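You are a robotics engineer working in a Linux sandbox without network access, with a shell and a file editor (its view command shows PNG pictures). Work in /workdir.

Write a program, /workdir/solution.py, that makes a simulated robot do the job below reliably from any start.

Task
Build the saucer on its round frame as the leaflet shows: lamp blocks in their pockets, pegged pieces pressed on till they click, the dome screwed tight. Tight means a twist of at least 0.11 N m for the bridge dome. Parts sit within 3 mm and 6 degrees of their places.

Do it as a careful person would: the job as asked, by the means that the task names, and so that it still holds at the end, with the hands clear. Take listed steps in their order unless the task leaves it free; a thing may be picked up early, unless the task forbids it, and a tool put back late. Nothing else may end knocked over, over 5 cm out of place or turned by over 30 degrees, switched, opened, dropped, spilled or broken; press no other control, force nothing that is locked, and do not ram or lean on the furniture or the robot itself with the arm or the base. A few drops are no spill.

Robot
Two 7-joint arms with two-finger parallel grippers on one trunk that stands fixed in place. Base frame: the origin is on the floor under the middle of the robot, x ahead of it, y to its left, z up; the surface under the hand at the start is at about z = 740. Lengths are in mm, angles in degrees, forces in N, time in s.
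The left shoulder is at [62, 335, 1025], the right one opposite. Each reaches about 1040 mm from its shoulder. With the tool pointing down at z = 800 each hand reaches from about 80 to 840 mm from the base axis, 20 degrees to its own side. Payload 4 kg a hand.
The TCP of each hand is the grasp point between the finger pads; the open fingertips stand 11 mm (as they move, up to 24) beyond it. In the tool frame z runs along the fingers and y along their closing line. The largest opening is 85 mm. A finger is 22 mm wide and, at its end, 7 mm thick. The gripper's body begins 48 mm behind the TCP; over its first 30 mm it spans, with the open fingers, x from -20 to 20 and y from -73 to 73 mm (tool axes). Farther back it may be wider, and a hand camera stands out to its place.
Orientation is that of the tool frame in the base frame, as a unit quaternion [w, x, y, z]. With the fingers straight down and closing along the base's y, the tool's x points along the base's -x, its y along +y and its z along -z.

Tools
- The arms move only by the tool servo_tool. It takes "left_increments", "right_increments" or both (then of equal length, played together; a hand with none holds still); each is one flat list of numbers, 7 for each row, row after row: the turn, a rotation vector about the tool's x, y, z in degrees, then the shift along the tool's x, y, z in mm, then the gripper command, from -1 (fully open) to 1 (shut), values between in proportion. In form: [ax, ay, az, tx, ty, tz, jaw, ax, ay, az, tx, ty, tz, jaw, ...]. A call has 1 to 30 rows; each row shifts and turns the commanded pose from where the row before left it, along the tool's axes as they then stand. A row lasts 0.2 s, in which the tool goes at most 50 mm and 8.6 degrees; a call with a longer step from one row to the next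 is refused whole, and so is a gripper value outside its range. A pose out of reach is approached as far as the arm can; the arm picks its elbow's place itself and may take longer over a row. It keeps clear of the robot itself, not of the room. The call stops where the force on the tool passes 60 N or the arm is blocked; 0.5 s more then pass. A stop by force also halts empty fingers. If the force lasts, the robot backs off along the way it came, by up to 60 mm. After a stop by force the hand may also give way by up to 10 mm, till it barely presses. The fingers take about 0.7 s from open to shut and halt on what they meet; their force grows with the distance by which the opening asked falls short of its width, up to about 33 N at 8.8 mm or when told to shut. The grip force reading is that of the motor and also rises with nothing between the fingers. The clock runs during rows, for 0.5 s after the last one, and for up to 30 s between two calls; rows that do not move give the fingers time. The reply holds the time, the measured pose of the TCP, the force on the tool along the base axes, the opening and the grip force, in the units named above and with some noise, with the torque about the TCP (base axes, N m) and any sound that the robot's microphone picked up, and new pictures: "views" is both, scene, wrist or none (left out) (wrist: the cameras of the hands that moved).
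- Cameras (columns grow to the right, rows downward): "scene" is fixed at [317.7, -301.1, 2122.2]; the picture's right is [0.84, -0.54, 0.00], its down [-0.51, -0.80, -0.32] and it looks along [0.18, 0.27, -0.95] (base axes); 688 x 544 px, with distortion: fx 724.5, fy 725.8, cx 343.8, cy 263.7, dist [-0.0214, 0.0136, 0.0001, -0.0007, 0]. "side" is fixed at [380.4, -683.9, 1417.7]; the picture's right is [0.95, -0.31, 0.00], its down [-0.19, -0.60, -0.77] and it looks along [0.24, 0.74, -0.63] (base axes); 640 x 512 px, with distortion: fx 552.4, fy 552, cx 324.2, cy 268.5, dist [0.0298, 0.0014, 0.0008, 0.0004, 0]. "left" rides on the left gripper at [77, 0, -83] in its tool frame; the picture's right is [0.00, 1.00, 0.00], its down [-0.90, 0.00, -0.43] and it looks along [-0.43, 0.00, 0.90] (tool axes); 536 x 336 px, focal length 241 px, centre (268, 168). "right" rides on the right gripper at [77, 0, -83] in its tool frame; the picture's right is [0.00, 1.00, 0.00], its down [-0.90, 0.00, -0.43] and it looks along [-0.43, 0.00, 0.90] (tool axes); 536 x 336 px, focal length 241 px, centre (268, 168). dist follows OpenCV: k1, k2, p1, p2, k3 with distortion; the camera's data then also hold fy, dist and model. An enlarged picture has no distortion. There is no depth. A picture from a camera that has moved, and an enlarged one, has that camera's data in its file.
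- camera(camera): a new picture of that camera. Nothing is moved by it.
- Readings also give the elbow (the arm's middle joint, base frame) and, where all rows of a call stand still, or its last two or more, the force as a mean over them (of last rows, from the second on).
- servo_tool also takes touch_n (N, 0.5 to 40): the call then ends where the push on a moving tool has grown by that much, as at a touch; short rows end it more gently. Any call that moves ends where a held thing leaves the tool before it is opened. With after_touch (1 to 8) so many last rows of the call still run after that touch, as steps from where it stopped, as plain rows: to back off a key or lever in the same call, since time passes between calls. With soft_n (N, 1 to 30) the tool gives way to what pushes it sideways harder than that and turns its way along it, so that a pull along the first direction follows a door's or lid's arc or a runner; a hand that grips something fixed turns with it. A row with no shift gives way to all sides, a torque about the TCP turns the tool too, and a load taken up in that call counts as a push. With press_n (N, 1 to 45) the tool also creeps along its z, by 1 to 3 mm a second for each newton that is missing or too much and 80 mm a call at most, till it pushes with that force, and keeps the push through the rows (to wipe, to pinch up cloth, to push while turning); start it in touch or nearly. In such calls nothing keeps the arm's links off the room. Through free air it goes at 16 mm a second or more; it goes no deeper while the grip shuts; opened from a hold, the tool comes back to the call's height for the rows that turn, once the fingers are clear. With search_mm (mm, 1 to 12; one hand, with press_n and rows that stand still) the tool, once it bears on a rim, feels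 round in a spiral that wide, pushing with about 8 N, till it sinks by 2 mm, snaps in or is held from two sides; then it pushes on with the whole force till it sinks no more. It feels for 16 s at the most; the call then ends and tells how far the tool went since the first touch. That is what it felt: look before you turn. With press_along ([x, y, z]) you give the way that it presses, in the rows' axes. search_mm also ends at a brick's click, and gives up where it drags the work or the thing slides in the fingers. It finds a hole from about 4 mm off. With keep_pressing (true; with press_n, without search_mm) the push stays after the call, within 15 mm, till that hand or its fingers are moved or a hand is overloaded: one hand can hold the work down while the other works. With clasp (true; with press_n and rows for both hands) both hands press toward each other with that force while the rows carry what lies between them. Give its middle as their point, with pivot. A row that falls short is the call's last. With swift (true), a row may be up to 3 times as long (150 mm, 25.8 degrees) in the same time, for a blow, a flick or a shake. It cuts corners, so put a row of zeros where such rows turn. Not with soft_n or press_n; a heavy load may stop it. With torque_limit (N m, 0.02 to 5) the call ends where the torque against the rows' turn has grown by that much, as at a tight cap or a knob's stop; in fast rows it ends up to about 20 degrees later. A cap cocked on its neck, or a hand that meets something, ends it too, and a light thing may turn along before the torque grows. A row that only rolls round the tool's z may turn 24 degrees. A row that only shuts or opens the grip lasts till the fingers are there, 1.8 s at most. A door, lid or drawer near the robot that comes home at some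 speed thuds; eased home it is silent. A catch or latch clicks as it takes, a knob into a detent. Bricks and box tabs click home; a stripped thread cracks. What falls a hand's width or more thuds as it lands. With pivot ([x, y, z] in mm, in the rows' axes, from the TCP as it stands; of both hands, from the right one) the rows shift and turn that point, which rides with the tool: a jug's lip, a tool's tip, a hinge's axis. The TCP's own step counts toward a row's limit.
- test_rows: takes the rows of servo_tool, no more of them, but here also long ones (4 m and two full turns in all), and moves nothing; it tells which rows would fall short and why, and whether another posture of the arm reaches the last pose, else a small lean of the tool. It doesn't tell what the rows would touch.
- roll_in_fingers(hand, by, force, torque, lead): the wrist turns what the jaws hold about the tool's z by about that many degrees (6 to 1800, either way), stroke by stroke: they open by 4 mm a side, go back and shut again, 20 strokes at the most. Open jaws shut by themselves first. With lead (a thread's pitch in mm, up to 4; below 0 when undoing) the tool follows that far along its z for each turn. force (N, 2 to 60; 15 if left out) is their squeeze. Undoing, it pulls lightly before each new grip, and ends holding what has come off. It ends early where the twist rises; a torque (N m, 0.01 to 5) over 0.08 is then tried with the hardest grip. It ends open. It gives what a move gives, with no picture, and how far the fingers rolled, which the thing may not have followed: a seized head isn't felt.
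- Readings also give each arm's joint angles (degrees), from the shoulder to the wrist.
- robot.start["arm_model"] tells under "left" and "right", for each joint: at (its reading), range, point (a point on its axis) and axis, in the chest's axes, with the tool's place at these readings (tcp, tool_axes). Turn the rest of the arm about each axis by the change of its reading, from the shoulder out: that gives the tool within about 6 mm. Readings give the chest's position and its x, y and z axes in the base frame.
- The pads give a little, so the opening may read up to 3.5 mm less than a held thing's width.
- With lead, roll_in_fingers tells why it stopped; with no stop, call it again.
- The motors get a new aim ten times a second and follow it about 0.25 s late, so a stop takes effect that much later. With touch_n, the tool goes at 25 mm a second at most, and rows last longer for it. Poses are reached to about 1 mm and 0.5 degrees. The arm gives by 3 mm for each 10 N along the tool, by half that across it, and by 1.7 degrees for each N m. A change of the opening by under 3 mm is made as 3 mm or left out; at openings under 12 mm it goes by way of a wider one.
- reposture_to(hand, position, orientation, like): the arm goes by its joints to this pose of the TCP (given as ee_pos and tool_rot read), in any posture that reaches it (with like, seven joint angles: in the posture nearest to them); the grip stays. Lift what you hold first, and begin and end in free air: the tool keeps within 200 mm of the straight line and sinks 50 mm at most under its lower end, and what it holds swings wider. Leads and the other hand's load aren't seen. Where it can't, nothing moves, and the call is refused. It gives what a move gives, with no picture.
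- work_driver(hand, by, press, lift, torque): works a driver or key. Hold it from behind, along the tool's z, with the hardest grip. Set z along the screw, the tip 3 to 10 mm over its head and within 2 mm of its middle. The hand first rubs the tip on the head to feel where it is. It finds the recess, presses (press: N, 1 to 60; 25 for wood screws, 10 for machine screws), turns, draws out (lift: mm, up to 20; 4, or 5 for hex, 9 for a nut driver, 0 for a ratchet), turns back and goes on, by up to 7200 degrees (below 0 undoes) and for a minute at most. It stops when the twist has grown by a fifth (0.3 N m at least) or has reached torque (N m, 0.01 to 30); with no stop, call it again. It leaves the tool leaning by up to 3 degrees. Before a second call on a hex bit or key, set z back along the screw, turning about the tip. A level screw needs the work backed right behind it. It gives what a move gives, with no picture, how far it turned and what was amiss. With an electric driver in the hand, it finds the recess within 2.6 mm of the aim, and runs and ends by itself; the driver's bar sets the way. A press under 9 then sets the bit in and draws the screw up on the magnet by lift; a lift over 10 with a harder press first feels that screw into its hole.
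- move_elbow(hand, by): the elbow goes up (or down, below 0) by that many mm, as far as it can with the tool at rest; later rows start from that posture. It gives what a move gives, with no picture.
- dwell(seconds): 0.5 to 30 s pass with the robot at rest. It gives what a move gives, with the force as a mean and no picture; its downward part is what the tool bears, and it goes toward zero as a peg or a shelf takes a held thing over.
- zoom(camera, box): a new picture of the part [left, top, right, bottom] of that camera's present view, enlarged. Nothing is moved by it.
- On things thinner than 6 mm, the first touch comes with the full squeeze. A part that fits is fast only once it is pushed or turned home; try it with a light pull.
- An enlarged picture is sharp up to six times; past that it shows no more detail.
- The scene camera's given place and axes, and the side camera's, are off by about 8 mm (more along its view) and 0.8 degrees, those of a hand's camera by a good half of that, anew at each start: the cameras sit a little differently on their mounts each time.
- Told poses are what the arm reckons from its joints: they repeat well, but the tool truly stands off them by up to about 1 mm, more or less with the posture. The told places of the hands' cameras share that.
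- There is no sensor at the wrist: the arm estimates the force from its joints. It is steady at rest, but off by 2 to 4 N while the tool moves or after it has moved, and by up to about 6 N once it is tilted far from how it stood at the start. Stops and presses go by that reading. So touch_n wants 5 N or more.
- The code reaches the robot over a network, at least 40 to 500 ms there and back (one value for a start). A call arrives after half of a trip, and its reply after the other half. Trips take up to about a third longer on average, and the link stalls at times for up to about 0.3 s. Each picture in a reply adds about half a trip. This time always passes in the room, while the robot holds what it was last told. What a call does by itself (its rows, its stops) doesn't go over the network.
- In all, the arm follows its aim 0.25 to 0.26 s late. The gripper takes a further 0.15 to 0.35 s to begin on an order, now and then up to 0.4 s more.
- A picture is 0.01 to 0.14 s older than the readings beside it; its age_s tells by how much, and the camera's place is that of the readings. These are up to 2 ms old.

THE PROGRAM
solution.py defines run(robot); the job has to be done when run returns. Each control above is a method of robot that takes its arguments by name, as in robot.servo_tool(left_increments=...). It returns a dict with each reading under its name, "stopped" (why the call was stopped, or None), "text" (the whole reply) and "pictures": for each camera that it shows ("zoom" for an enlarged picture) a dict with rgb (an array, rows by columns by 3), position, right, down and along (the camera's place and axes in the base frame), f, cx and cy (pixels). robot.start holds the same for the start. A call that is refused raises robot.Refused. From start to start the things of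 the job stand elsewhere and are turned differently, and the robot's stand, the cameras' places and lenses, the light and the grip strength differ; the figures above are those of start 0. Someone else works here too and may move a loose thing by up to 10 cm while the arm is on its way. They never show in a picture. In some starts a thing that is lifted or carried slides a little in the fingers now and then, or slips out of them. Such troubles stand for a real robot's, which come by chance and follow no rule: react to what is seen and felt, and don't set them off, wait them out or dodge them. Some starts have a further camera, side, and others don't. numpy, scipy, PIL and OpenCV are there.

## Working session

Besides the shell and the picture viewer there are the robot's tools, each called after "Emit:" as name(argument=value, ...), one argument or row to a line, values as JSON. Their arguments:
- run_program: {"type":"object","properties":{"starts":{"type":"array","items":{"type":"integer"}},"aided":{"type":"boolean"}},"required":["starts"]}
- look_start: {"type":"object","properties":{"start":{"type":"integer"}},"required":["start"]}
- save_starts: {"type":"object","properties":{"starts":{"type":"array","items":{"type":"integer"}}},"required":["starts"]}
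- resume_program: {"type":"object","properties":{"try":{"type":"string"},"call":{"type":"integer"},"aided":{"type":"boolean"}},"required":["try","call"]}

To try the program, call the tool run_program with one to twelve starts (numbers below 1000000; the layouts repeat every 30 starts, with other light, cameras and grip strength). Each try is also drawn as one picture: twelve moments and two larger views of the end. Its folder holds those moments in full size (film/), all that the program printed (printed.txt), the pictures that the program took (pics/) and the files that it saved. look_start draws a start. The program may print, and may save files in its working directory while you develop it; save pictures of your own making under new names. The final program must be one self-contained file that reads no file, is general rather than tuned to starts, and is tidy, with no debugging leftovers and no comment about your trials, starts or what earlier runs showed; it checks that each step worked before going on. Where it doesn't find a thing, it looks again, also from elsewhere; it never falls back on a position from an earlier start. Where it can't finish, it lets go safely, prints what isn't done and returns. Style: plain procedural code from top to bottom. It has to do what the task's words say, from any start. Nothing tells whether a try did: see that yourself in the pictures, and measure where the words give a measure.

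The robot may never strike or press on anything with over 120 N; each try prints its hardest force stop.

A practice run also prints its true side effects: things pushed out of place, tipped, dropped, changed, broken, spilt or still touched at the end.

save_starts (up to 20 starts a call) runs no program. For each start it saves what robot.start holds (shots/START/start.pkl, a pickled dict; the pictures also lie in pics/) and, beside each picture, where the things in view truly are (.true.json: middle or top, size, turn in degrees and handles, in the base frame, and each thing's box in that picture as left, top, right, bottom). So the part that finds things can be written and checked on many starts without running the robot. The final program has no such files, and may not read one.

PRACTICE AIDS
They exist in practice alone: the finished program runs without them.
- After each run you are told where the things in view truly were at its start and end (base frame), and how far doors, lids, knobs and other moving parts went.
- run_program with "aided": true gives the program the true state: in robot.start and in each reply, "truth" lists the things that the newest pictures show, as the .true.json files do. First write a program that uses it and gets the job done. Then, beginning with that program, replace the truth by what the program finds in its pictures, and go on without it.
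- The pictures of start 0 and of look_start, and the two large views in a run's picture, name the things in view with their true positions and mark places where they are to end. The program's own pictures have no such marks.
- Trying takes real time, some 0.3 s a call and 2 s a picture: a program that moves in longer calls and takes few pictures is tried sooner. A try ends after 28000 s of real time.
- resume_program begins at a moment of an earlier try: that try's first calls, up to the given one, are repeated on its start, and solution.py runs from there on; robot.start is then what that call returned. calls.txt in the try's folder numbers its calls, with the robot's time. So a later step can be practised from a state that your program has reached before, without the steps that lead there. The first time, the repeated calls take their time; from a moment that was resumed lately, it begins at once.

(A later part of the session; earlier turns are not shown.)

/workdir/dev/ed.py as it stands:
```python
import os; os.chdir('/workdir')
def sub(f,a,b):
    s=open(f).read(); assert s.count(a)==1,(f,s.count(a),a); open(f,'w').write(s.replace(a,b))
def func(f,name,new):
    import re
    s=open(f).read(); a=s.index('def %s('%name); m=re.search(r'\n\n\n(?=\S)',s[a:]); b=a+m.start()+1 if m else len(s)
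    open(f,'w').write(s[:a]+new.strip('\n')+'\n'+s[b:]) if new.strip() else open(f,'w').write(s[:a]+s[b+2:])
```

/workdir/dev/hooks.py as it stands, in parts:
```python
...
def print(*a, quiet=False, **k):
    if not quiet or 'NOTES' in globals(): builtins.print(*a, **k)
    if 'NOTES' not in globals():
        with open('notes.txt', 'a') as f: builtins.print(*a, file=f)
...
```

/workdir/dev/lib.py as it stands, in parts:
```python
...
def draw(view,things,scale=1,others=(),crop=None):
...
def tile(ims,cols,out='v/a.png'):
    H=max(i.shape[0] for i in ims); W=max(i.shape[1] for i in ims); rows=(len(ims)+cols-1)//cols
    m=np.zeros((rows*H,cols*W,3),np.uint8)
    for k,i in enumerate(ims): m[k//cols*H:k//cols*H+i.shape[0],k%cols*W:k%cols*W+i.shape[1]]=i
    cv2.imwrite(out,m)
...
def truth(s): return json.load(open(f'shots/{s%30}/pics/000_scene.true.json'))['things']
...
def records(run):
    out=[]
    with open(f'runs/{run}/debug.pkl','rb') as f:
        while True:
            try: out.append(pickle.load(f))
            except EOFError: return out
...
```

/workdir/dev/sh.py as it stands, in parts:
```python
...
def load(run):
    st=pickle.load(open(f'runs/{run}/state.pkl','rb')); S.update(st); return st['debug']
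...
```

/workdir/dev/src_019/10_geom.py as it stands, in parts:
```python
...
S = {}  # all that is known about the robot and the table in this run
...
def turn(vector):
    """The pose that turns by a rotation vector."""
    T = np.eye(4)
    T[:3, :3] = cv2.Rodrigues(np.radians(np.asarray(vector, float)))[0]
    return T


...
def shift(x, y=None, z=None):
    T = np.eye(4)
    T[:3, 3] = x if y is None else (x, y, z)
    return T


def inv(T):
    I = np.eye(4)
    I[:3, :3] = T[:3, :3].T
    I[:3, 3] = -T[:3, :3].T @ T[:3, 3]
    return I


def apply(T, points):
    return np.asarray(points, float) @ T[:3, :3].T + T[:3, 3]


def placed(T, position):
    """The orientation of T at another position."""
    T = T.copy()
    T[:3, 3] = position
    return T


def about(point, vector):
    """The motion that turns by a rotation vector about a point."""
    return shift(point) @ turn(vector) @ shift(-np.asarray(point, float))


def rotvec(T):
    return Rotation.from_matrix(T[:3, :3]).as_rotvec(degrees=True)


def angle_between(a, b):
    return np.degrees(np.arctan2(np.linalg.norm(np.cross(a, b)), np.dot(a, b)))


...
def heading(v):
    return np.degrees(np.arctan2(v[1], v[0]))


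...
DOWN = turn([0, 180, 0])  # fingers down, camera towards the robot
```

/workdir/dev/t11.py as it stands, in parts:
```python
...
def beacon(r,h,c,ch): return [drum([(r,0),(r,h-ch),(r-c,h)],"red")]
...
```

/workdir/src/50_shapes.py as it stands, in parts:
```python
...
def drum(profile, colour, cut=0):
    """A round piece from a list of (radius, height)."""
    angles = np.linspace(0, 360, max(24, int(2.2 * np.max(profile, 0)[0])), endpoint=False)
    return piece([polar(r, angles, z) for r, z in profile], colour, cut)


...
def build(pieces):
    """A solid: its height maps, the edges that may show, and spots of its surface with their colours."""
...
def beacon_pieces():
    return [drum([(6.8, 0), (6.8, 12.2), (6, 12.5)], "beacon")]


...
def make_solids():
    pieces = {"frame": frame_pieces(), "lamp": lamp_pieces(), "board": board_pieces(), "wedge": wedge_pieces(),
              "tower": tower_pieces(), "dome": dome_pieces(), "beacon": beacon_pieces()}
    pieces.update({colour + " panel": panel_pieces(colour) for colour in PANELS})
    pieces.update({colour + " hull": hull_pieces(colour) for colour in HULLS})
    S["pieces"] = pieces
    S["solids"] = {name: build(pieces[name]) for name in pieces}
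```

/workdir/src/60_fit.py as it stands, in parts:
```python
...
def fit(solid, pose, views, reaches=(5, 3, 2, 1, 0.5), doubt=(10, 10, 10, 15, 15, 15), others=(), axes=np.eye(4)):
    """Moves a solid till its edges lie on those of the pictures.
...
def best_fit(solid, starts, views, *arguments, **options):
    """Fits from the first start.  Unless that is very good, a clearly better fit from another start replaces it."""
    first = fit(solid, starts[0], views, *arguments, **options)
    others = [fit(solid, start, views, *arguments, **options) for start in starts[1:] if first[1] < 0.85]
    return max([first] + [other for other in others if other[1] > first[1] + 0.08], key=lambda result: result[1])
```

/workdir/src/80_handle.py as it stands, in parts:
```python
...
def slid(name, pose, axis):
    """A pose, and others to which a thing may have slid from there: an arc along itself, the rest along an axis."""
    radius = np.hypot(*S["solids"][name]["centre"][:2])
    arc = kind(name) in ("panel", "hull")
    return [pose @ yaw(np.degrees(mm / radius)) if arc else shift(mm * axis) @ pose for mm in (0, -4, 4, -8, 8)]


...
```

View /workdir/v/a.png

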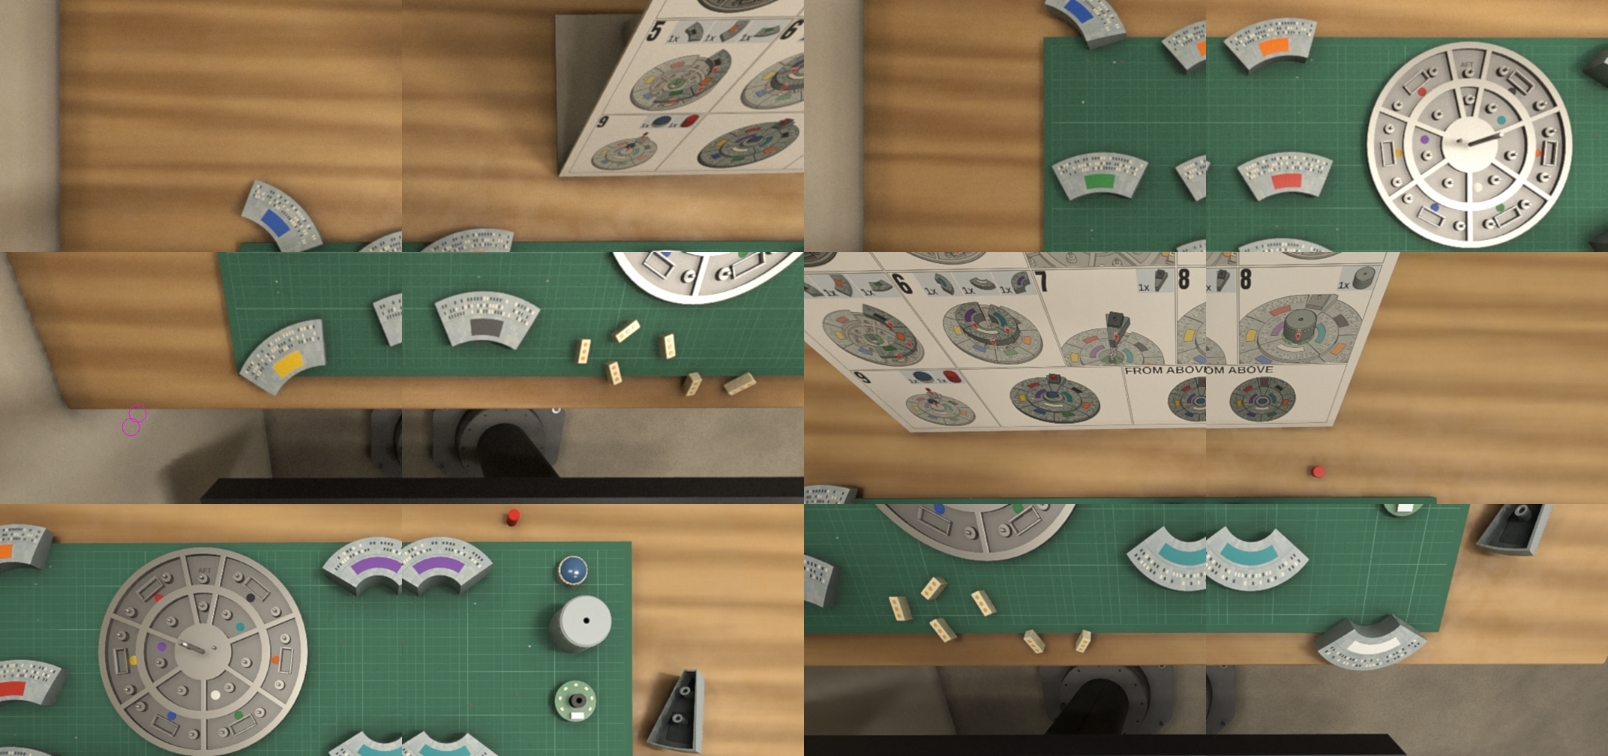

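```bash
cd /workdir && for s in 9 12 22; do echo "=== $s"; sed -n '/^19 beacon/,$p' runs/020_start$s/notes.txt | cut -c1-150 | grep -vE 'down|frame|sits|inspect' | head -48; done
```

```text
=== 9
19 beacon t 1222.6 cpu 79
    pregrasp right 5 29.6 5.1 0.86 [0.16, -0.1, 0.02]
    gap 13.2 13.6 [-0.9, 2.3, 3.5]
    held 13.2 0.65 [-0.03, 0.04, -0.14] [-0.01, 0.02, -0.0]
    held 13.2 0.73 [-0.05, -0.02, 0.23] [0.02, -0.18, 0.0]
    align 0.8 23.61 0.25
    held 13.2 0.75 [-2.28, 0.06, 3.12] [0.05, 7.87, 0.0]
beacon: it has slid too far in the fingers
    lowered None [-0.59, -0.3, 0.12] [-1.3, 1.3, 3.0] 2.71 0.0
    pregrasp right 5 29.6 4.99 0.88 [0.04, -0.27, 0.03]
    gap 13.2 13.6 [-1.1, 1.1, 2.4]
    held 13.2 0.66 [0.02, 0.02, 0.0] [-0.09, -0.08, -0.01]
    held 13.2 0.75 [-0.04, -0.02, 0.23] [0.01, -0.23, 0.0]
    align 1.66 23.71 0.1
    held 13.2 0.73 [-2.26, -0.07, 3.04] [0.01, 8.05, 0.0]
beacon: it has slid too far in the fingers
    lowered None [-0.33, 0.84, -1.02] [-0.4, 1.5, 2.6] 2.74 0.0
    pregrasp right 5 29.6 5.09 0.85 [-0.03, 0.19, 0.04]
    gap 13.2 13.6 [-1.3, 1.5, 3.9]
    held 13.2 0.67 [0.49, 0.05, 0.11] [-0.04, 0.05, -0.0]
    held 13.2 0.76 [-0.03, -0.02, 0.23] [0.01, -0.15, 0.0]
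    align 0.84 22.66 0.21
    held 13.2 0.79 [-2.2, 0.1, 3.06] [0.03, 7.58, -0.0]
beacon: it has slid too far in the fingers
    lowered None [-0.38, 0.24, 0.13] [-1.2, 1.4, 4.0] 2.48 0.0
    found beacon 0.86 [730.51, -171.42, 746.54] 3.74
    pregrasp right 5 29.6 4.73 0.85 [-0.09, -0.04, 0.05]
    gap 13.2 13.6 [0.1, 2.4, 2.8]
    held 13.2 0.66 [-0.32, 0.03, -0.43] [-0.05, 0.08, -0.0]
    held 13.2 0.74 [-0.04, -0.03, 0.19] [-0.02, -0.19, -0.0]
    align 0.91 23.9 0.13
    held 13.2 0.76 [-2.31, 0.12, 3.2] [0.02, 7.95, -0.0]
beacon: it has slid too far in the fingers
    lowered None [0.58, 0.06, -0.09] [-0.2, 0.6, 1.4] 2.84 0.0
    pregrasp right 5 29.6 4.86 0.86 [-0.21, 0.13, 0.03]
    gap 13.2 13.6 [0.0, 2.2, 3.3]
    held 13.2 0.71 [0.09, 0.01, 0.11] [-0.03, -0.11, -0.0]
    held 13.2 0.75 [-0.07, 0.01, 0.25] [-0.0, -0.12, -0.0]
    align 0.83 23.47 0.01
    held 13.2 0.68 [-0.08, -0.11, -0.04] [-0.02, -0.07, -0.0]
    align 0.68 12.43 0.09
    touch True [-0.19, 0.09, 7.63] [-1.1, 1.8, 3.6] [] 1422.3
    press ['the right tool went since the first touch: [-0.4, -0.4, -6.2]', 'heard: snap'] [-1.9, 1.9, 3.6] 13.2 1425.9
    end [-0.59, -0.31, 1.13]
    placed 0.91
The saucer is built.
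=== 12
19 beacon t 1268.7 cpu 68
    pregrasp left 5 29.6 4.76 0.77 [-0.4, -0.61, 0.05]
    gap 13.3 13.6 [1.1, 1.6, 1.0]
    held 13.3 0.79 [-0.86, -0.05, 0.33] [0.02, 7.6, 0.0]
    held 13.3 0.78 [-0.06, -0.01, 0.01] [-0.02, -0.17, 0.0]
    align 1.42 21.57 0.27
    held 13.3 0.79 [0.02, 0.01, 0.02] [-0.02, -0.09, 0.0]
    align 0.36 12.15 0.35
    touch True [-0.76, -0.0, 6.15] [1.3, -1.1, 1.6] [] 1307.4
    press ['the left tool went since the first touch: [-0.7, 0.6, -3.4]'] [3.0, 0.6, 7.2] 13.3 1324.8
    end [-0.86, 0.4, 2.45]
    follows [0.1, 0.42, 0.25]
    held 13.3 0.74 [-0.07, -0.05, -0.3] [0.02, -1.02, -0.0]
    held 13.3 0.79 [0.07, 0.04, 0.12] [-0.02, -0.43, 0.0]
    align 1.22 13.87 1.19
    held 13.3 0.82 [-0.04, -0.02, -0.0] [-0.01, -0.23, 0.0]
    align 0.44 11.75 0.08
    touch True [-0.39, 0.41, 4.95] [1.2, 0.5, 2.6] [] 1339.6
    press ['the left tool went since the first touch: [-1.2, 1.0, -2.8]'] [2.9, -3.9, 8.0] 13.3 1357.0
    end [-1.59, 1.81, 1.85]
    follows [0.0, 0.34, 0.14]
    held 13.3 0.82 [0.06, -0.01, -0.27] [0.03, -0.59, -0.0]
    held 13.3 0.78 [0.02, 0.01, 0.16] [0.01, 0.39, -0.0]
    align 0.72 12.26 0.56
    touch True [0.68, -0.12, 5.55] [1.2, 1.1, 2.3] [] 1370.6
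    press ['the left tool went since the first touch: [-1.9, 0.7, -4.5]'] [-1.2, -0.7, 10.0] 13.3 1388.1
    end [-1.02, 0.68, 0.95]
    follows [-0.49, -0.29, 0.05]
    held 13.3 0.8 [-0.07, -0.02, -0.25] [0.02, -1.2, 0.0]
beacon: it would not go home
    lowered None [-0.39, 0.46, 0.02] [1.4, -0.5, 1.7] 0.73 0.0
    pregrasp left 5 29.6 4.73 0.86 [0.17, -0.12, 0.04]
    gap 13.3 13.6 [1.6, 0.8, 1.9]
    held 13.3 0.78 [-2.48, -0.04, 2.78] [-0.04, 7.43, -0.0]
    held 13.3 0.78 [-0.02, -0.03, 0.03] [-0.04, -0.28, 0.0]
    align 1.26 23.03 0.5
    held 13.3 0.78 [0.02, -0.01, 0.05] [-0.01, 0.03, 0.0]
    align 0.69 12.33 0.06
    touch True [-0.5, 0.75, 4.03] [1.8, -0.6, 3.1] [] 1435.8
    press ['the left tool went since the first touch: [0.1, 0.0, -0.8]'] [-3.2, 2.1, 9.8] 13.3 1453.2
    end [-0.3, 0.65, 3.13]
    follows [0.18, -0.14, 0.09]
    held 13.3 0.72 [-0.2, -0.01, -0.16] [-0.03, -0.7, 0.0]
    held 13.3 0.75 [0.13, 0.04, 0.11] [-0.03, -0.68, 0.0]
    align 0.82 13.02 0.84
    touch True [0.06, 0.34, 4.58] [0.7, -0.6, 1.8] [] 1466.9
    press ['the left tool went since the first touch: [0.0, -0.2, -0.7]'] [0.0, 1.1, 6.7] 13.3 1484.3
    end [0.36, 0.04, 3.88]
=== 22
19 beacon t 1745.0 cpu 86
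    pregrasp right 5 29.6 4.83 0.84 [-0.1, 0.04, 0.07]
    gap 13.1 13.6 [0.8, -0.1, 0.4]
    held 13.1 0.74 [0.05, 0.09, -0.24] [-0.06, 0.1, -0.01]
    held 13.1 0.77 [-0.05, 0.03, 0.14] [-0.07, 0.07, -0.01]
    align 2.16 24.03 0.12
    held 13.1 0.8 [-2.47, 0.0, 2.85] [-0.05, 7.85, -0.0]
beacon: it has slid too far in the fingers
    lowered None [-27.77, 60.4, 50.72] [1.0, 0.1, 0.0] 3.03 0.0
    reposture_to right
    pregrasp right 5 22.6 5.15 0.89 [-0.32, -0.14, 0.1]
    gap 13.1 13.6 [0.2, -0.8, 0.8]
    held 13.1 0.83 [-0.29, 0.05, 1.0] [-0.02, 7.67, -0.0]
    held 13.1 0.8 [-0.09, 0.03, 0.22] [0.01, -0.43, -0.0]
beacon: it has slid too far in the fingers
    lowered None [-7.06, 14.12, 12.94] [1.1, -1.5, 0.8] 2.24 0.0
    reposture_to right
    pregrasp right 5 29.6 5.27 0.86 [-0.08, -0.04, 0.06]
    gap 13.6 13.6 [1.3, -0.1, 0.3]
    held 13.6 0.78 [-0.28, 0.07, -0.62] [0.0, 0.08, 0.0]
    held 13.6 0.81 [-0.07, 0.0, 0.14] [-0.02, -0.14, -0.0]
    align 1.16 23.62 0.18
    held 13.6 0.82 [-2.53, 0.02, 2.87] [-0.04, 7.8, -0.0]
beacon: it has slid too far in the fingers
    lowered None [0.96, -0.48, -0.16] [0.9, -1.7, -0.4] 2.73 0.0
    reposture_to right
    found beacon 0.92 [766.29, -220.13, 745.53] 0.67
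    mat 0.83 [0.02, -0.0, 0.0]
    pregrasp right 5 29.6 4.84 0.86 [-0.15, 0.06, 0.07]
    gap 13.6 13.6 [2.0, -0.2, 0.1]
    held 13.6 0.77 [-0.14, 0.06, -0.63] [0.02, 0.21, 0.0]
    held 13.6 0.78 [0.02, 0.01, 0.03] [-0.03, -0.14, -0.0]
    align 2.44 20.03 0.5
    held 13.6 0.72 [-0.02, 0.01, -0.03] [-0.01, 0.03, -0.0]
    align 0.17 12.48 0.14
    touch True [0.05, -0.22, 6.58] [1.8, -0.3, 1.9] [] 1980.3
    press ['the right tool went since the first touch: [0.0, 0.1, -7.8]', 'heard: snap'] [0.1, -1.2, 1.4] 13.1 1984.2
    end [0.05, -0.12, -1.42]
    placed 0.96
The saucer is built.
```

```bash
cd /workdir && cat > dev/q1.py <<'E'
exec(open('lib.py').read())
make_solids()
ims=[]
for run,take in (('020_start9',[0,1,2]),('020_start12',[0,1,2]),('020_start22',[0,1,2]),('020_start7',[0,1,2])):
    R=[r for r in records(run) if r[0]=='lifted' and r[1]=='beacon']
    for i in take:
        r=R[i]; S['mount']=r[-1]['mount']; v=r[2]
        sc=2000/v['f']*1.3
        ims.append(draw(v,[(S['solids']['beacon'],v['tool']@r[3])],sc,crop=(400,400)))
        print(run,i,v['f'],r[3][:3,3].round(2),rotvec(r[3]@inv(R[0][3])).round(1))
tile(ims,4)
E
cd dev && OMP_NUM_THREADS=1 python q1.py
```

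```text
020_start9 0 1344.0 [-0.32  0.04 27.6 ] [0. 0. 0.]
020_start9 1 499.3 [-0.38  0.01 27.83] [ 0.  -0.2  0. ]
020_start9 2 511.9 [-1.81  0.07 30.98] [0.1 7.7 0. ]
020_start12 0 1303.3 [-0.32 -0.05 28.09] [0. 0. 0.]
020_start12 1 467.5 [-0.4  -0.06 28.1 ] [-0.  -0.2  0. ]
020_start12 2 485.1 [-0.39 -0.05 28.12] [-0.  -0.3  0. ]
020_start22 0 1194.7 [-0.22  0.1  27.5 ] [0. 0. 0.]
020_start22 1 451.9 [-0.26  0.13 27.63] [-0.1  0.1 -0. ]
020_start22 2 457.0 [-1.88  0.14 30.5 ] [-0.1  7.9 -0. ]
020_start7 0 1183.7 [ 0.07 -0.02 27.68] [0. 0. 0.]
020_start7 1 439.6 [ 0.07 -0.06 27.78] [ 0.   0.2 -0. ]
020_start7 2 446.5 [-0.01 -0.04 27.9 ] [ 0.   0.2 -0. ]
```

View /workdir/v/a.png

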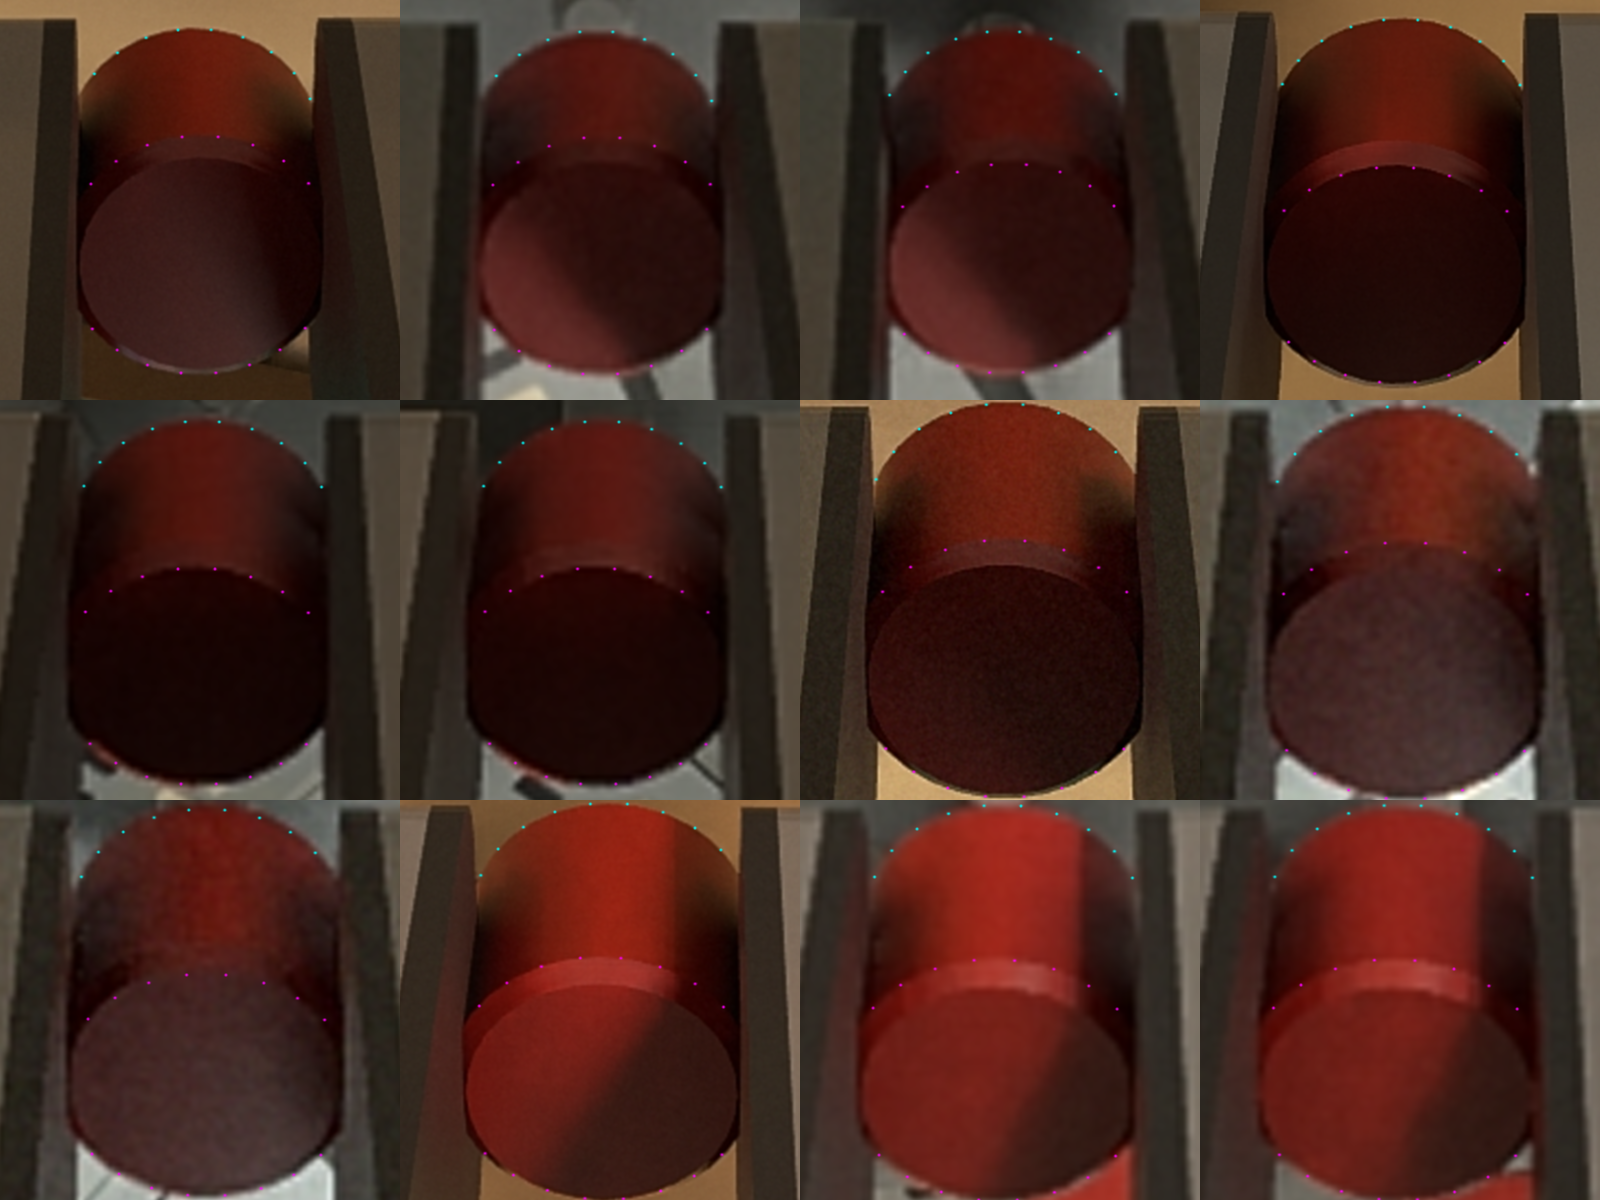

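```bash
cd /workdir && cat > dev/q1.py <<'E'
exec(open('lib.py').read())
make_solids()
data=[]
for run in sorted(glob.glob('runs/020_start*')):
    RR=records(run[5:])
    R=[(i,r) for i,r in enumerate(RR) if r[0]=='lifted' and r[1]=='beacon' and RR[i-1][0]=='pregrasp']
    for i,r in R[:2]:
        data.append((r[2],r[3],r[-1]['mount'],RR[i-1]))
print(len(data))
pickle.dump(data,open('/tmp/beacon.pkl','wb'))
for R_,c,H in [(6.8,None,12.5)]+[(r,c,h) for r in (6.8,7.0) for c in (0.6,0.8,1.0) for h in (12.0,12.5,13)]:
    sol=build([drum([(6.8,0),(6.8,12.2),(6,12.5)] if c is None else [(R_,0),(R_,H-c),(R_-c,H)],'beacon')])
    out=[]
    for v,held,mount,pre in data:
        S['mount']=mount; T=v['tool']
        pitch=rotvec(held@inv(DOWN))
        h=placed(turn([0,5*np.sign(round(heading(held[[2,0],2])%360-180)),0])@DOWN,[0,0,27.7]) if 0 else held
        pose,met,_=fit(sol,T@h,[v],(1.5,1,0.5),(2,1,2,2,4,2),axes=T)
        out.append((met,*(inv(T)@pose)[[0,2],3],angle_between((inv(T)@pose)[:3,2],[0,0,-1])))
    out=np.array(out); print(R_,c,H,out.mean(0),np.median(out,0),out.std(0))
E
cd dev && OMP_NUM_THREADS=1 python q1.py
```

```text
18
6.8 None 12.5 [ 0.79 -0.56 27.9   2.3 ] [ 0.79 -0.14 27.68  2.25] [0.08 1.51 0.99 2.13]
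6.8 0.6 12.0 [ 0.67 -0.96 27.58  2.21] [ 0.68 -0.56 27.36  2.14] [0.06 1.52 0.96 1.69]
6.8 0.6 12.5 [ 0.7  -0.62 27.72  2.2 ] [ 0.72 -0.21 27.48  2.28] [0.06 1.52 0.96 1.46]
6.8 0.6 13 [ 0.72 -0.58 28.04  2.17] [ 0.73 -0.17 27.81  1.98] [0.06 1.52 0.96 1.65]
6.8 0.8 12.0 [ 0.68 -1.   27.36  2.49] [ 0.67 -0.58 27.16  2.13] [0.1  1.52 1.02 2.2 ]
6.8 0.8 12.5 [ 0.71 -0.69 27.54  2.39] [ 0.71 -0.27 27.29  2.25] [0.1  1.52 1.01 2.07]
6.8 0.8 13 [ 0.74 -0.51 27.8   2.31] [ 0.73 -0.08 27.56  2.27] [0.1  1.51 1.02 2.14]
6.8 1.0 12.0 [ 0.57 -1.11 27.3   2.51] [ 0.58 -0.71 27.11  2.03] [0.08 1.52 1.   2.11]
6.8 1.0 12.5 [ 0.59 -0.84 27.48  2.5 ] [ 0.6  -0.43 27.24  2.15] [0.08 1.52 1.   2.1 ]
6.8 1.0 13 [ 0.64 -0.5  27.62  2.43] [ 0.64 -0.07 27.35  2.41] [0.08 1.5  1.01 2.02]
7.0 0.6 12.0 [ 0.66 -0.8  27.69  2.66] [ 0.68 -0.34 27.46  2.87] [0.06 1.51 0.95 1.19]
7.0 0.6 12.5 [ 0.66 -0.74 28.    2.75] [ 0.67 -0.35 27.73  2.77] [0.06 1.51 0.94 1.43]
7.0 0.6 13 [ 0.63 -0.56 28.21  2.76] [ 0.63 -0.12 27.95  2.76] [0.06 1.48 0.96 1.61]
7.0 0.8 12.0 [ 0.71 -0.92 27.65  2.61] [ 0.71 -0.47 27.44  2.9 ] [0.08 1.52 0.95 1.22]
7.0 0.8 12.5 [ 0.73 -0.72 27.84  2.72] [ 0.73 -0.29 27.56  2.94] [0.09 1.51 0.97 1.24]
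7.0 0.8 13 [ 0.71 -0.69 28.13  2.76] [ 0.71 -0.32 27.85  2.67] [0.09 1.49 0.98 1.63]
7.0 1.0 12.0 [ 0.67 -0.97 27.45  2.5 ] [ 0.66 -0.51 27.24  2.86] [0.08 1.52 1.   2.  ]
7.0 1.0 12.5 [ 0.7  -0.71 27.64  2.53] [ 0.69 -0.27 27.47  2.99] [0.08 1.5  1.   1.98]
7.0 1.0 13 [ 0.7  -0.72 28.    2.6 ] [ 0.69 -0.34 27.79  2.75] [0.08 1.49 0.97 2.19]
```

```bash
cd /workdir && cat > dev/q1.py <<'E'
exec(open('lib.py').read())
make_solids()
print({(tuple(t['size']),t['centre'][2]) for s in range(30) for t in truth(s) if 'beacon' in t['name']})
data=pickle.load(open('/tmp/beacon.pkl','rb'))
ims=[]
for R_,c,H in [(6.9,0.8,13),(7,0.8,13)]:
    sol=build([drum([(R_,0),(R_,H-c),(R_-c,H)],'beacon')])
    for v,held,mount,pre in data[::3]:
        S['mount']=mount; T=v['tool']
        # start from the grip as planned
        start=inv(T)@shift(0,0,30)@pre[3]
        pose,met,_=fit(sol,T@start,[v],(1.5,1,0.5),(2,1,2,2,1,2),axes=T)
        print(R_,c,H,round(met,2),v['gap'],(inv(T)@pose)[:3,3]-start[:3,3],rotvec(inv(T)@pose@inv(start)))
        ims.append(draw(v,[(sol,pose)],2000/v['f']*1.2,crop=(300,400)))
tile(ims,6)
E
cd dev && OMP_NUM_THREADS=1 python q1.py
```

```text
set()
6.9 0.8 13 0.75 13.7 [-0.05 -0.07 -0.18] [-0.02  0.03 -0.  ]
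6.9 0.8 13 0.8 13.2 [-0.27  0.38  0.52] [0.21 0.12 0.  ]
6.9 0.8 13 0.73 13.1 [0.02 0.27 0.06] [0.01 0.05 0.  ]
6.9 0.8 13 0.78 13.6 [-0.64 -0.07 -0.18] [0.07 0.03 0.01]
6.9 0.8 13 0.79 13.7 [-0.4   0.15  0.07] [0.06 0.07 0.  ]
6.9 0.8 13 0.85 13.5 [-0.36 -0.1  -0.05] [-0.03  0.08  0.  ]
7 0.8 13 0.71 13.7 [-0.23 -0.02 -0.  ] [0.04 0.05 0.  ]
7 0.8 13 0.6 13.2 [0.04 0.14 0.26] [-0.    0.05  0.  ]
7 0.8 13 0.67 13.1 [-0.1   0.18  0.28] [-0.04  0.08 -0.  ]
7 0.8 13 0.74 13.6 [-0.75 -0.03 -0.19] [-0.01  0.04 -0.  ]
7 0.8 13 0.72 13.7 [-0.48  0.13  0.25] [0.12 0.07 0.  ]
7 0.8 13 0.79 13.5 [-0.46 -0.01  0.06] [-0.01  0.12  0.  ]
```

View /workdir/v/a.png

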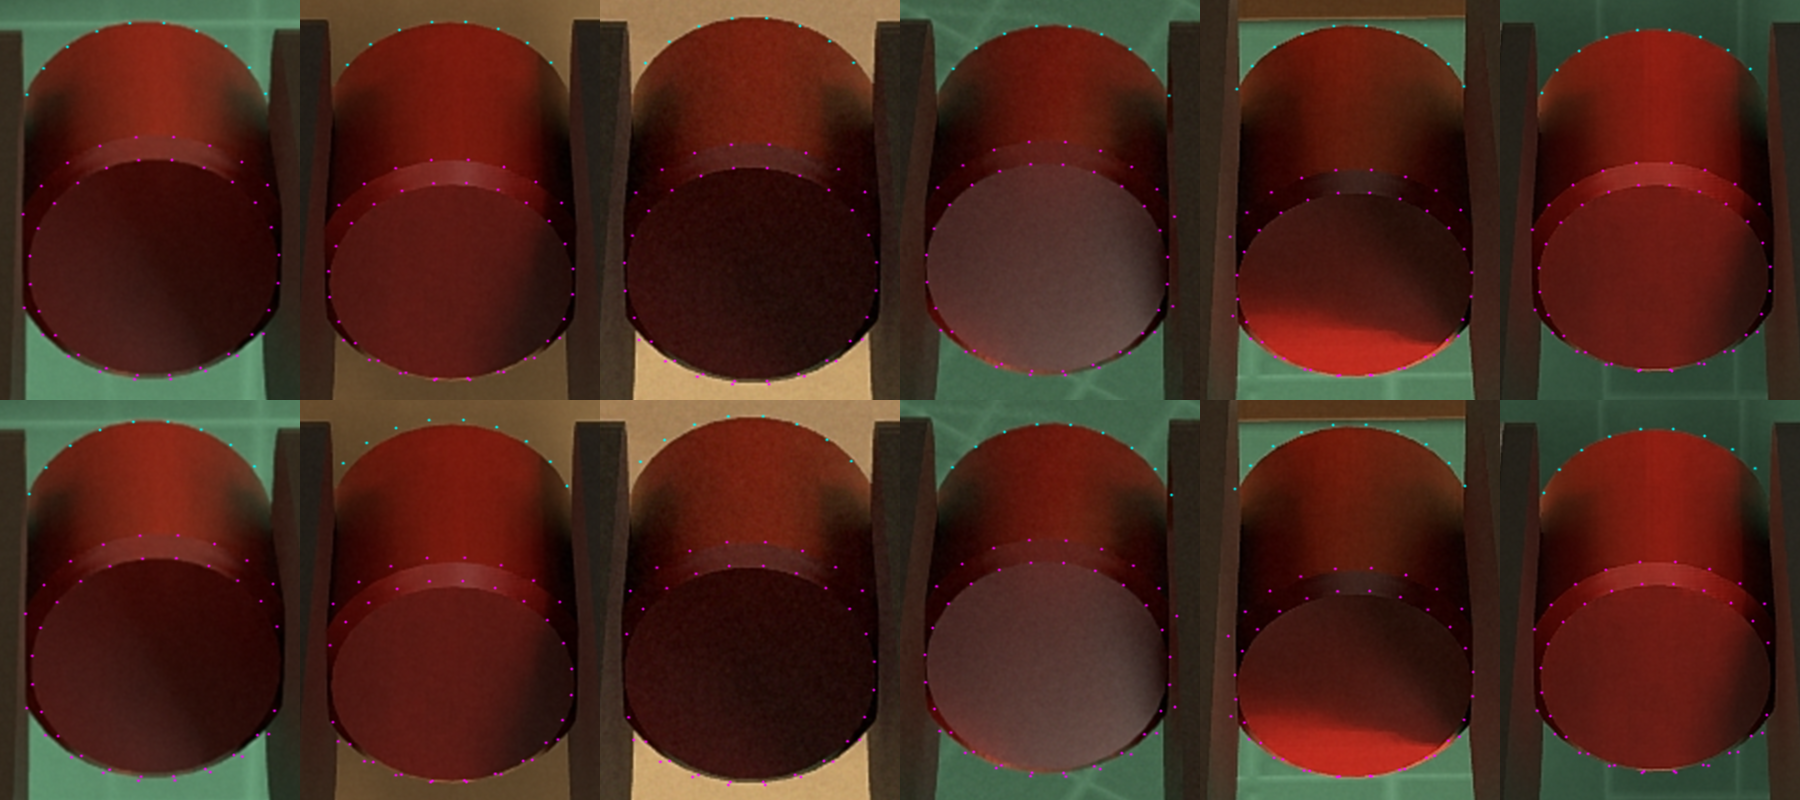

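```bash
cd /workdir && python - <<'E'
exec(open('dev/ed.py').read())
sub('src/50_shapes.py','drum([(6.8, 0), (6.8, 12.2), (6, 12.5)], "beacon")','drum([(6.9, 0), (6.9, 12.2), (6.1, 13)], "beacon")')
E
cat > dev/replay_held.py <<'E'
exec(open('lib.py').read())
make_solids()
want=sys.argv[2]
for run in sorted(glob.glob('runs/%s_start*'%sys.argv[1])):
    RR=records(run[5:]); line=[]
    for i,r in enumerate(RR):
        if r[0]=='lifted' and want in r[1]:
            name=r[1]; solid=S['solids'][name]; v=r[2]; T=v['tool']; S['mount']=r[-1]['mount']
            if RR[i-1][0]=='pregrasp':
                pre=RR[i-1]; held=inv(T)@shift(0,0,30)@pre[3]; line.append('|')
                if np.linalg.norm(held[:3,3]-r[3][:3,3])>15: held=r[3]
            starts = [T @ shift(0, 0, down) @ about([0, 0, 15], [0, pitch, 0]) @ h for h in slid(name, held, np.eye(3)[0]) for down, pitch in ((0, 0), (4, 0), (2, -8), (2, 8))]
            pose, met, _ = best_fit(solid, starts, [v], (2.5, 1.5, 1, 0.5), (2, 1, 2, 2, 4, 2), axes=T)
            d=apply(inv(T)@pose,solid['centre'])-apply(held,solid['centre']); a=rotvec(inv(T)@pose@inv(held))
            big=np.linalg.norm(d)>1.5 or np.linalg.norm(a)>2.5
            line.append('%.2f'%met+(' <%s %.1f>'%(d.round(1),a[1]) if big else ''))
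            held=inv(T)@pose
    print(run[5:],*line)
E
cd dev && OMP_NUM_THREADS=1 python replay_held.py 020 beacon
```

```text
020_start1 | 0.75 0.73 0.73 | 0.69 0.72 0.71
020_start10 | 0.82 0.83 0.85 0.86 0.89 0.84 0.85 0.88 0.88 0.84 | 0.82 0.85 0.87
020_start12 | 0.54 0.66 0.69 0.56 0.69 0.72 0.67 0.69 0.64 | 0.67 0.72 0.70 0.58 0.67 0.64 <[-1.6 -0.1  1.2] -6.8> 0.66 0.67 0.58 <[-1.8  0.   1.3] -7.0> | 0.67 0.70 0.69 0.66 0.70 0.69 0.56 0.66 <[-1.2  0.   1.6] -7.3> 0.68 0.63 <[-1.7 -0.   1.1] -7.7> | 0.66 0.73 0.73
020_start18
020_start22 | 0.73 0.76 0.75 | 0.87 0.76 | 0.70 0.78 0.75 | 0.71 0.77 0.74
020_start23 | 0.74 0.56 0.55 0.50 0.53 0.55 0.50 0.56 0.60 0.50 | 0.78 0.72 | 0.74 0.70 | 0.74 0.67 | 0.75 0.68 0.65
020_start26 | 0.79 0.81 0.76
020_start3 | 0.73 0.85 0.86
020_start6 | 0.79 0.83 | 0.88 0.88 0.89
020_start7 | 0.82 0.85 0.81
020_start8 | 0.85 0.89 0.88
020_start9 | 0.50 0.72 0.69 | 0.58 0.75 0.65 | 0.68 0.76 0.72 | 0.65 0.74 0.69 | 0.63 0.76 0.68
```

```bash
cd /workdir && sed -n '/^19 beacon/,$p' runs/020_start23/notes.txt | cut -c1-150 | grep -vE 'down|frame|sits' | head -32;  sed -n '/^19 beacon/,$p' runs/020_start10/notes.txt | cut -c1-150 | grep -vE 'down|frame|sits' | head -32; cat > dev/q1.py <<'E'
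exec(open('lib.py').read())
make_solids()
ims=[]
for run,take in (('020_start23',[0,1,2,3,5,6]),('020_start12',[12,13,14,15,16,17]),('020_start10',[0,2,3,5,6,9])):
    R=[r for r in records(run) if r[0]=='lifted' and r[1]=='beacon']
    for i in take:
        r=R[i]; S['mount']=r[-1]['mount']; v=r[2]
        sc=2000/v['f']*1
        ims.append(draw(v,[(S['solids']['beacon'],v['tool']@r[3])],sc,crop=(260,400)))
tile(ims,6)
E
cd dev && OMP_NUM_THREADS=1 python q1.py
```

```text
19 beacon t 1771.8 cpu 106
    inspect beacon right 0.76 [0.76, 0.76, 0.53, 0.53, 0.53, 0.53, 0.47, 0.44] [668.89, -91.41, 757.14] 0.13
    pregrasp right 5 29.6 5.04 0.92 [-0.05, 0.25, 0.0]
    gap 13.3 13.6 [0.3, 1.7, 0.4]
    held 13.3 0.72 [0.41, -0.19, 0.23] [-0.05, 0.03, -0.0]
    held 13.6 0.58 [-0.58, -0.06, -0.57] [-0.03, 0.23, -0.0]
    align 0.76 24.95 0.06
    held 13.6 0.56 [0.03, -0.04, -0.06] [-0.03, 0.18, -0.0]
    align 0.71 11.91 0.21
    touch True [0.04, 0.11, 11.71] [-1.3, 0.0, 2.4] [] 1800.4
    press ['the right tool went since the first touch: [-1.9, -1.2, -4.4]'] [0.1, -2.8, 7.6] 13.6 1818.1
    end [-1.56, -0.69, 7.51]
    follows [-0.19, -0.25, 0.28]
    held 13.6 0.53 [-0.04, -0.06, -0.16] [-0.05, 0.23, -0.0]
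    held 13.6 0.54 [0.1, 0.12, 0.0] [0.03, 0.13, 0.0]
    align 1.69 9.6 0.36
    held 13.6 0.55 [0.02, 0.03, -0.06] [-0.01, 0.16, -0.0]
    align 0.92 11.83 0.45
    touch True [-0.54, 0.17, 11.42] [-0.8, -0.2, -1.0] [] 1834.0
    press ['the right tool went since the first touch: [-0.8, -1.5, -4.0]'] [-1.7, 0.9, 5.5] 13.6 1851.6
    end [-1.04, -1.13, 7.52]
    follows [0.18, -0.02, 0.13]
    held 13.6 0.54 [0.0, -0.13, -0.06] [-0.06, 0.13, -0.0]
    held 13.6 0.58 [0.06, -0.05, 0.02] [-0.04, 0.05, -0.0]
    align 1.54 14.75 0.63
    held 13.6 0.61 [0.03, 0.04, -0.03] [-0.03, 0.12, -0.0]
    align 0.31 11.95 0.04
    touch True [0.39, 0.14, 11.95] [-1.0, 0.8, 0.6] [] 1867.3
    press ['the right tool went since the first touch: [-1.7, -0.7, -4.2]'] [-1.1, 0.7, 7.8] 13.6 1884.8
    end [-1.11, -0.56, 7.75]
    follows [-0.39, 0.01, 0.24]
    held 13.6 0.54 [-0.06, -0.03, -0.04] [-0.05, 0.09, -0.0]
19 beacon t 1652.2 cpu 94
    inspect beacon right 0.72 [0.72, 0.72, 0.5, 0.49, 0.49, 0.43, 0.43, 0.42] [700.97, 9.37, 745.51] 0.56
    pregrasp left 0 29.6 0.26 0.73 [-0.82, 0.06, -0.02]
    gap 13.7 13.6 [-0.7, -0.3, 0.6]
    held 13.7 0.8 [0.37, 0.07, -0.14] [0.02, 0.08, 0.0]
    held 13.7 0.89 [-2.35, 0.19, 2.87] [-0.01, 6.86, 0.0]
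    align 5.43 20.97 7.14
    held 13.7 0.87 [0.03, 0.01, -0.01] [0.02, -0.47, -0.0]
    align 0.88 12.42 0.68
    touch True [0.02, 0.78, 6.56] [-0.7, 0.0, 0.8] [] 1691.0
    press ['the left tool went since the first touch: [-0.4, -0.3, -0.2]'] [0.8, -1.4, 5.4] 13.7 1708.4
    end [-1.58, 1.38, 6.36]
    follows [-0.28, 0.49, 0.08]
    held 13.7 0.82 [0.12, -0.36, -0.19] [-0.14, -0.62, 0.02]
    held 13.7 0.84 [0.05, -0.03, -0.05] [-0.13, -0.28, 0.01]
    align 4.93 9.39 0.65
    held 13.7 0.83 [0.04, -0.01, -0.03] [-0.1, 0.01, 0.01]
    align 0.43 12.0 0.16
    touch True [-0.25, -1.57, 4.2] [-1.0, 1.1, 1.7] [] 1725.3
    press ['the left tool went since the first touch: [0.0, 0.1, -1.1]'] [0.7, -1.9, 6.0] 13.7 1742.8
    end [-0.45, -1.27, 3.1]
    follows [0.04, 0.22, 0.37]
    held 13.7 0.83 [0.02, -0.03, -0.22] [-0.06, -0.97, 0.01]
    held 13.7 0.88 [0.05, 0.1, -0.25] [-0.06, -0.95, 0.01]
    align 0.57 12.5 2.2
    held 13.7 0.89 [0.07, 0.01, -0.19] [-0.1, -0.64, 0.01]
    align 0.38 12.68 0.58
    touch True [0.39, -0.12, 7.35] [-0.5, 1.4, 0.5] [] 1758.1
    press ['the left tool went since the first touch: [-0.9, 0.4, -0.3]'] [1.6, -2.1, 6.7] 13.7 1775.6
    end [-0.51, 0.38, 6.65]
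    follows [-0.17, -0.7, -0.09]
    held 13.7 0.84 [0.09, -0.1, 0.01] [-0.12, -0.19, 0.01]
```

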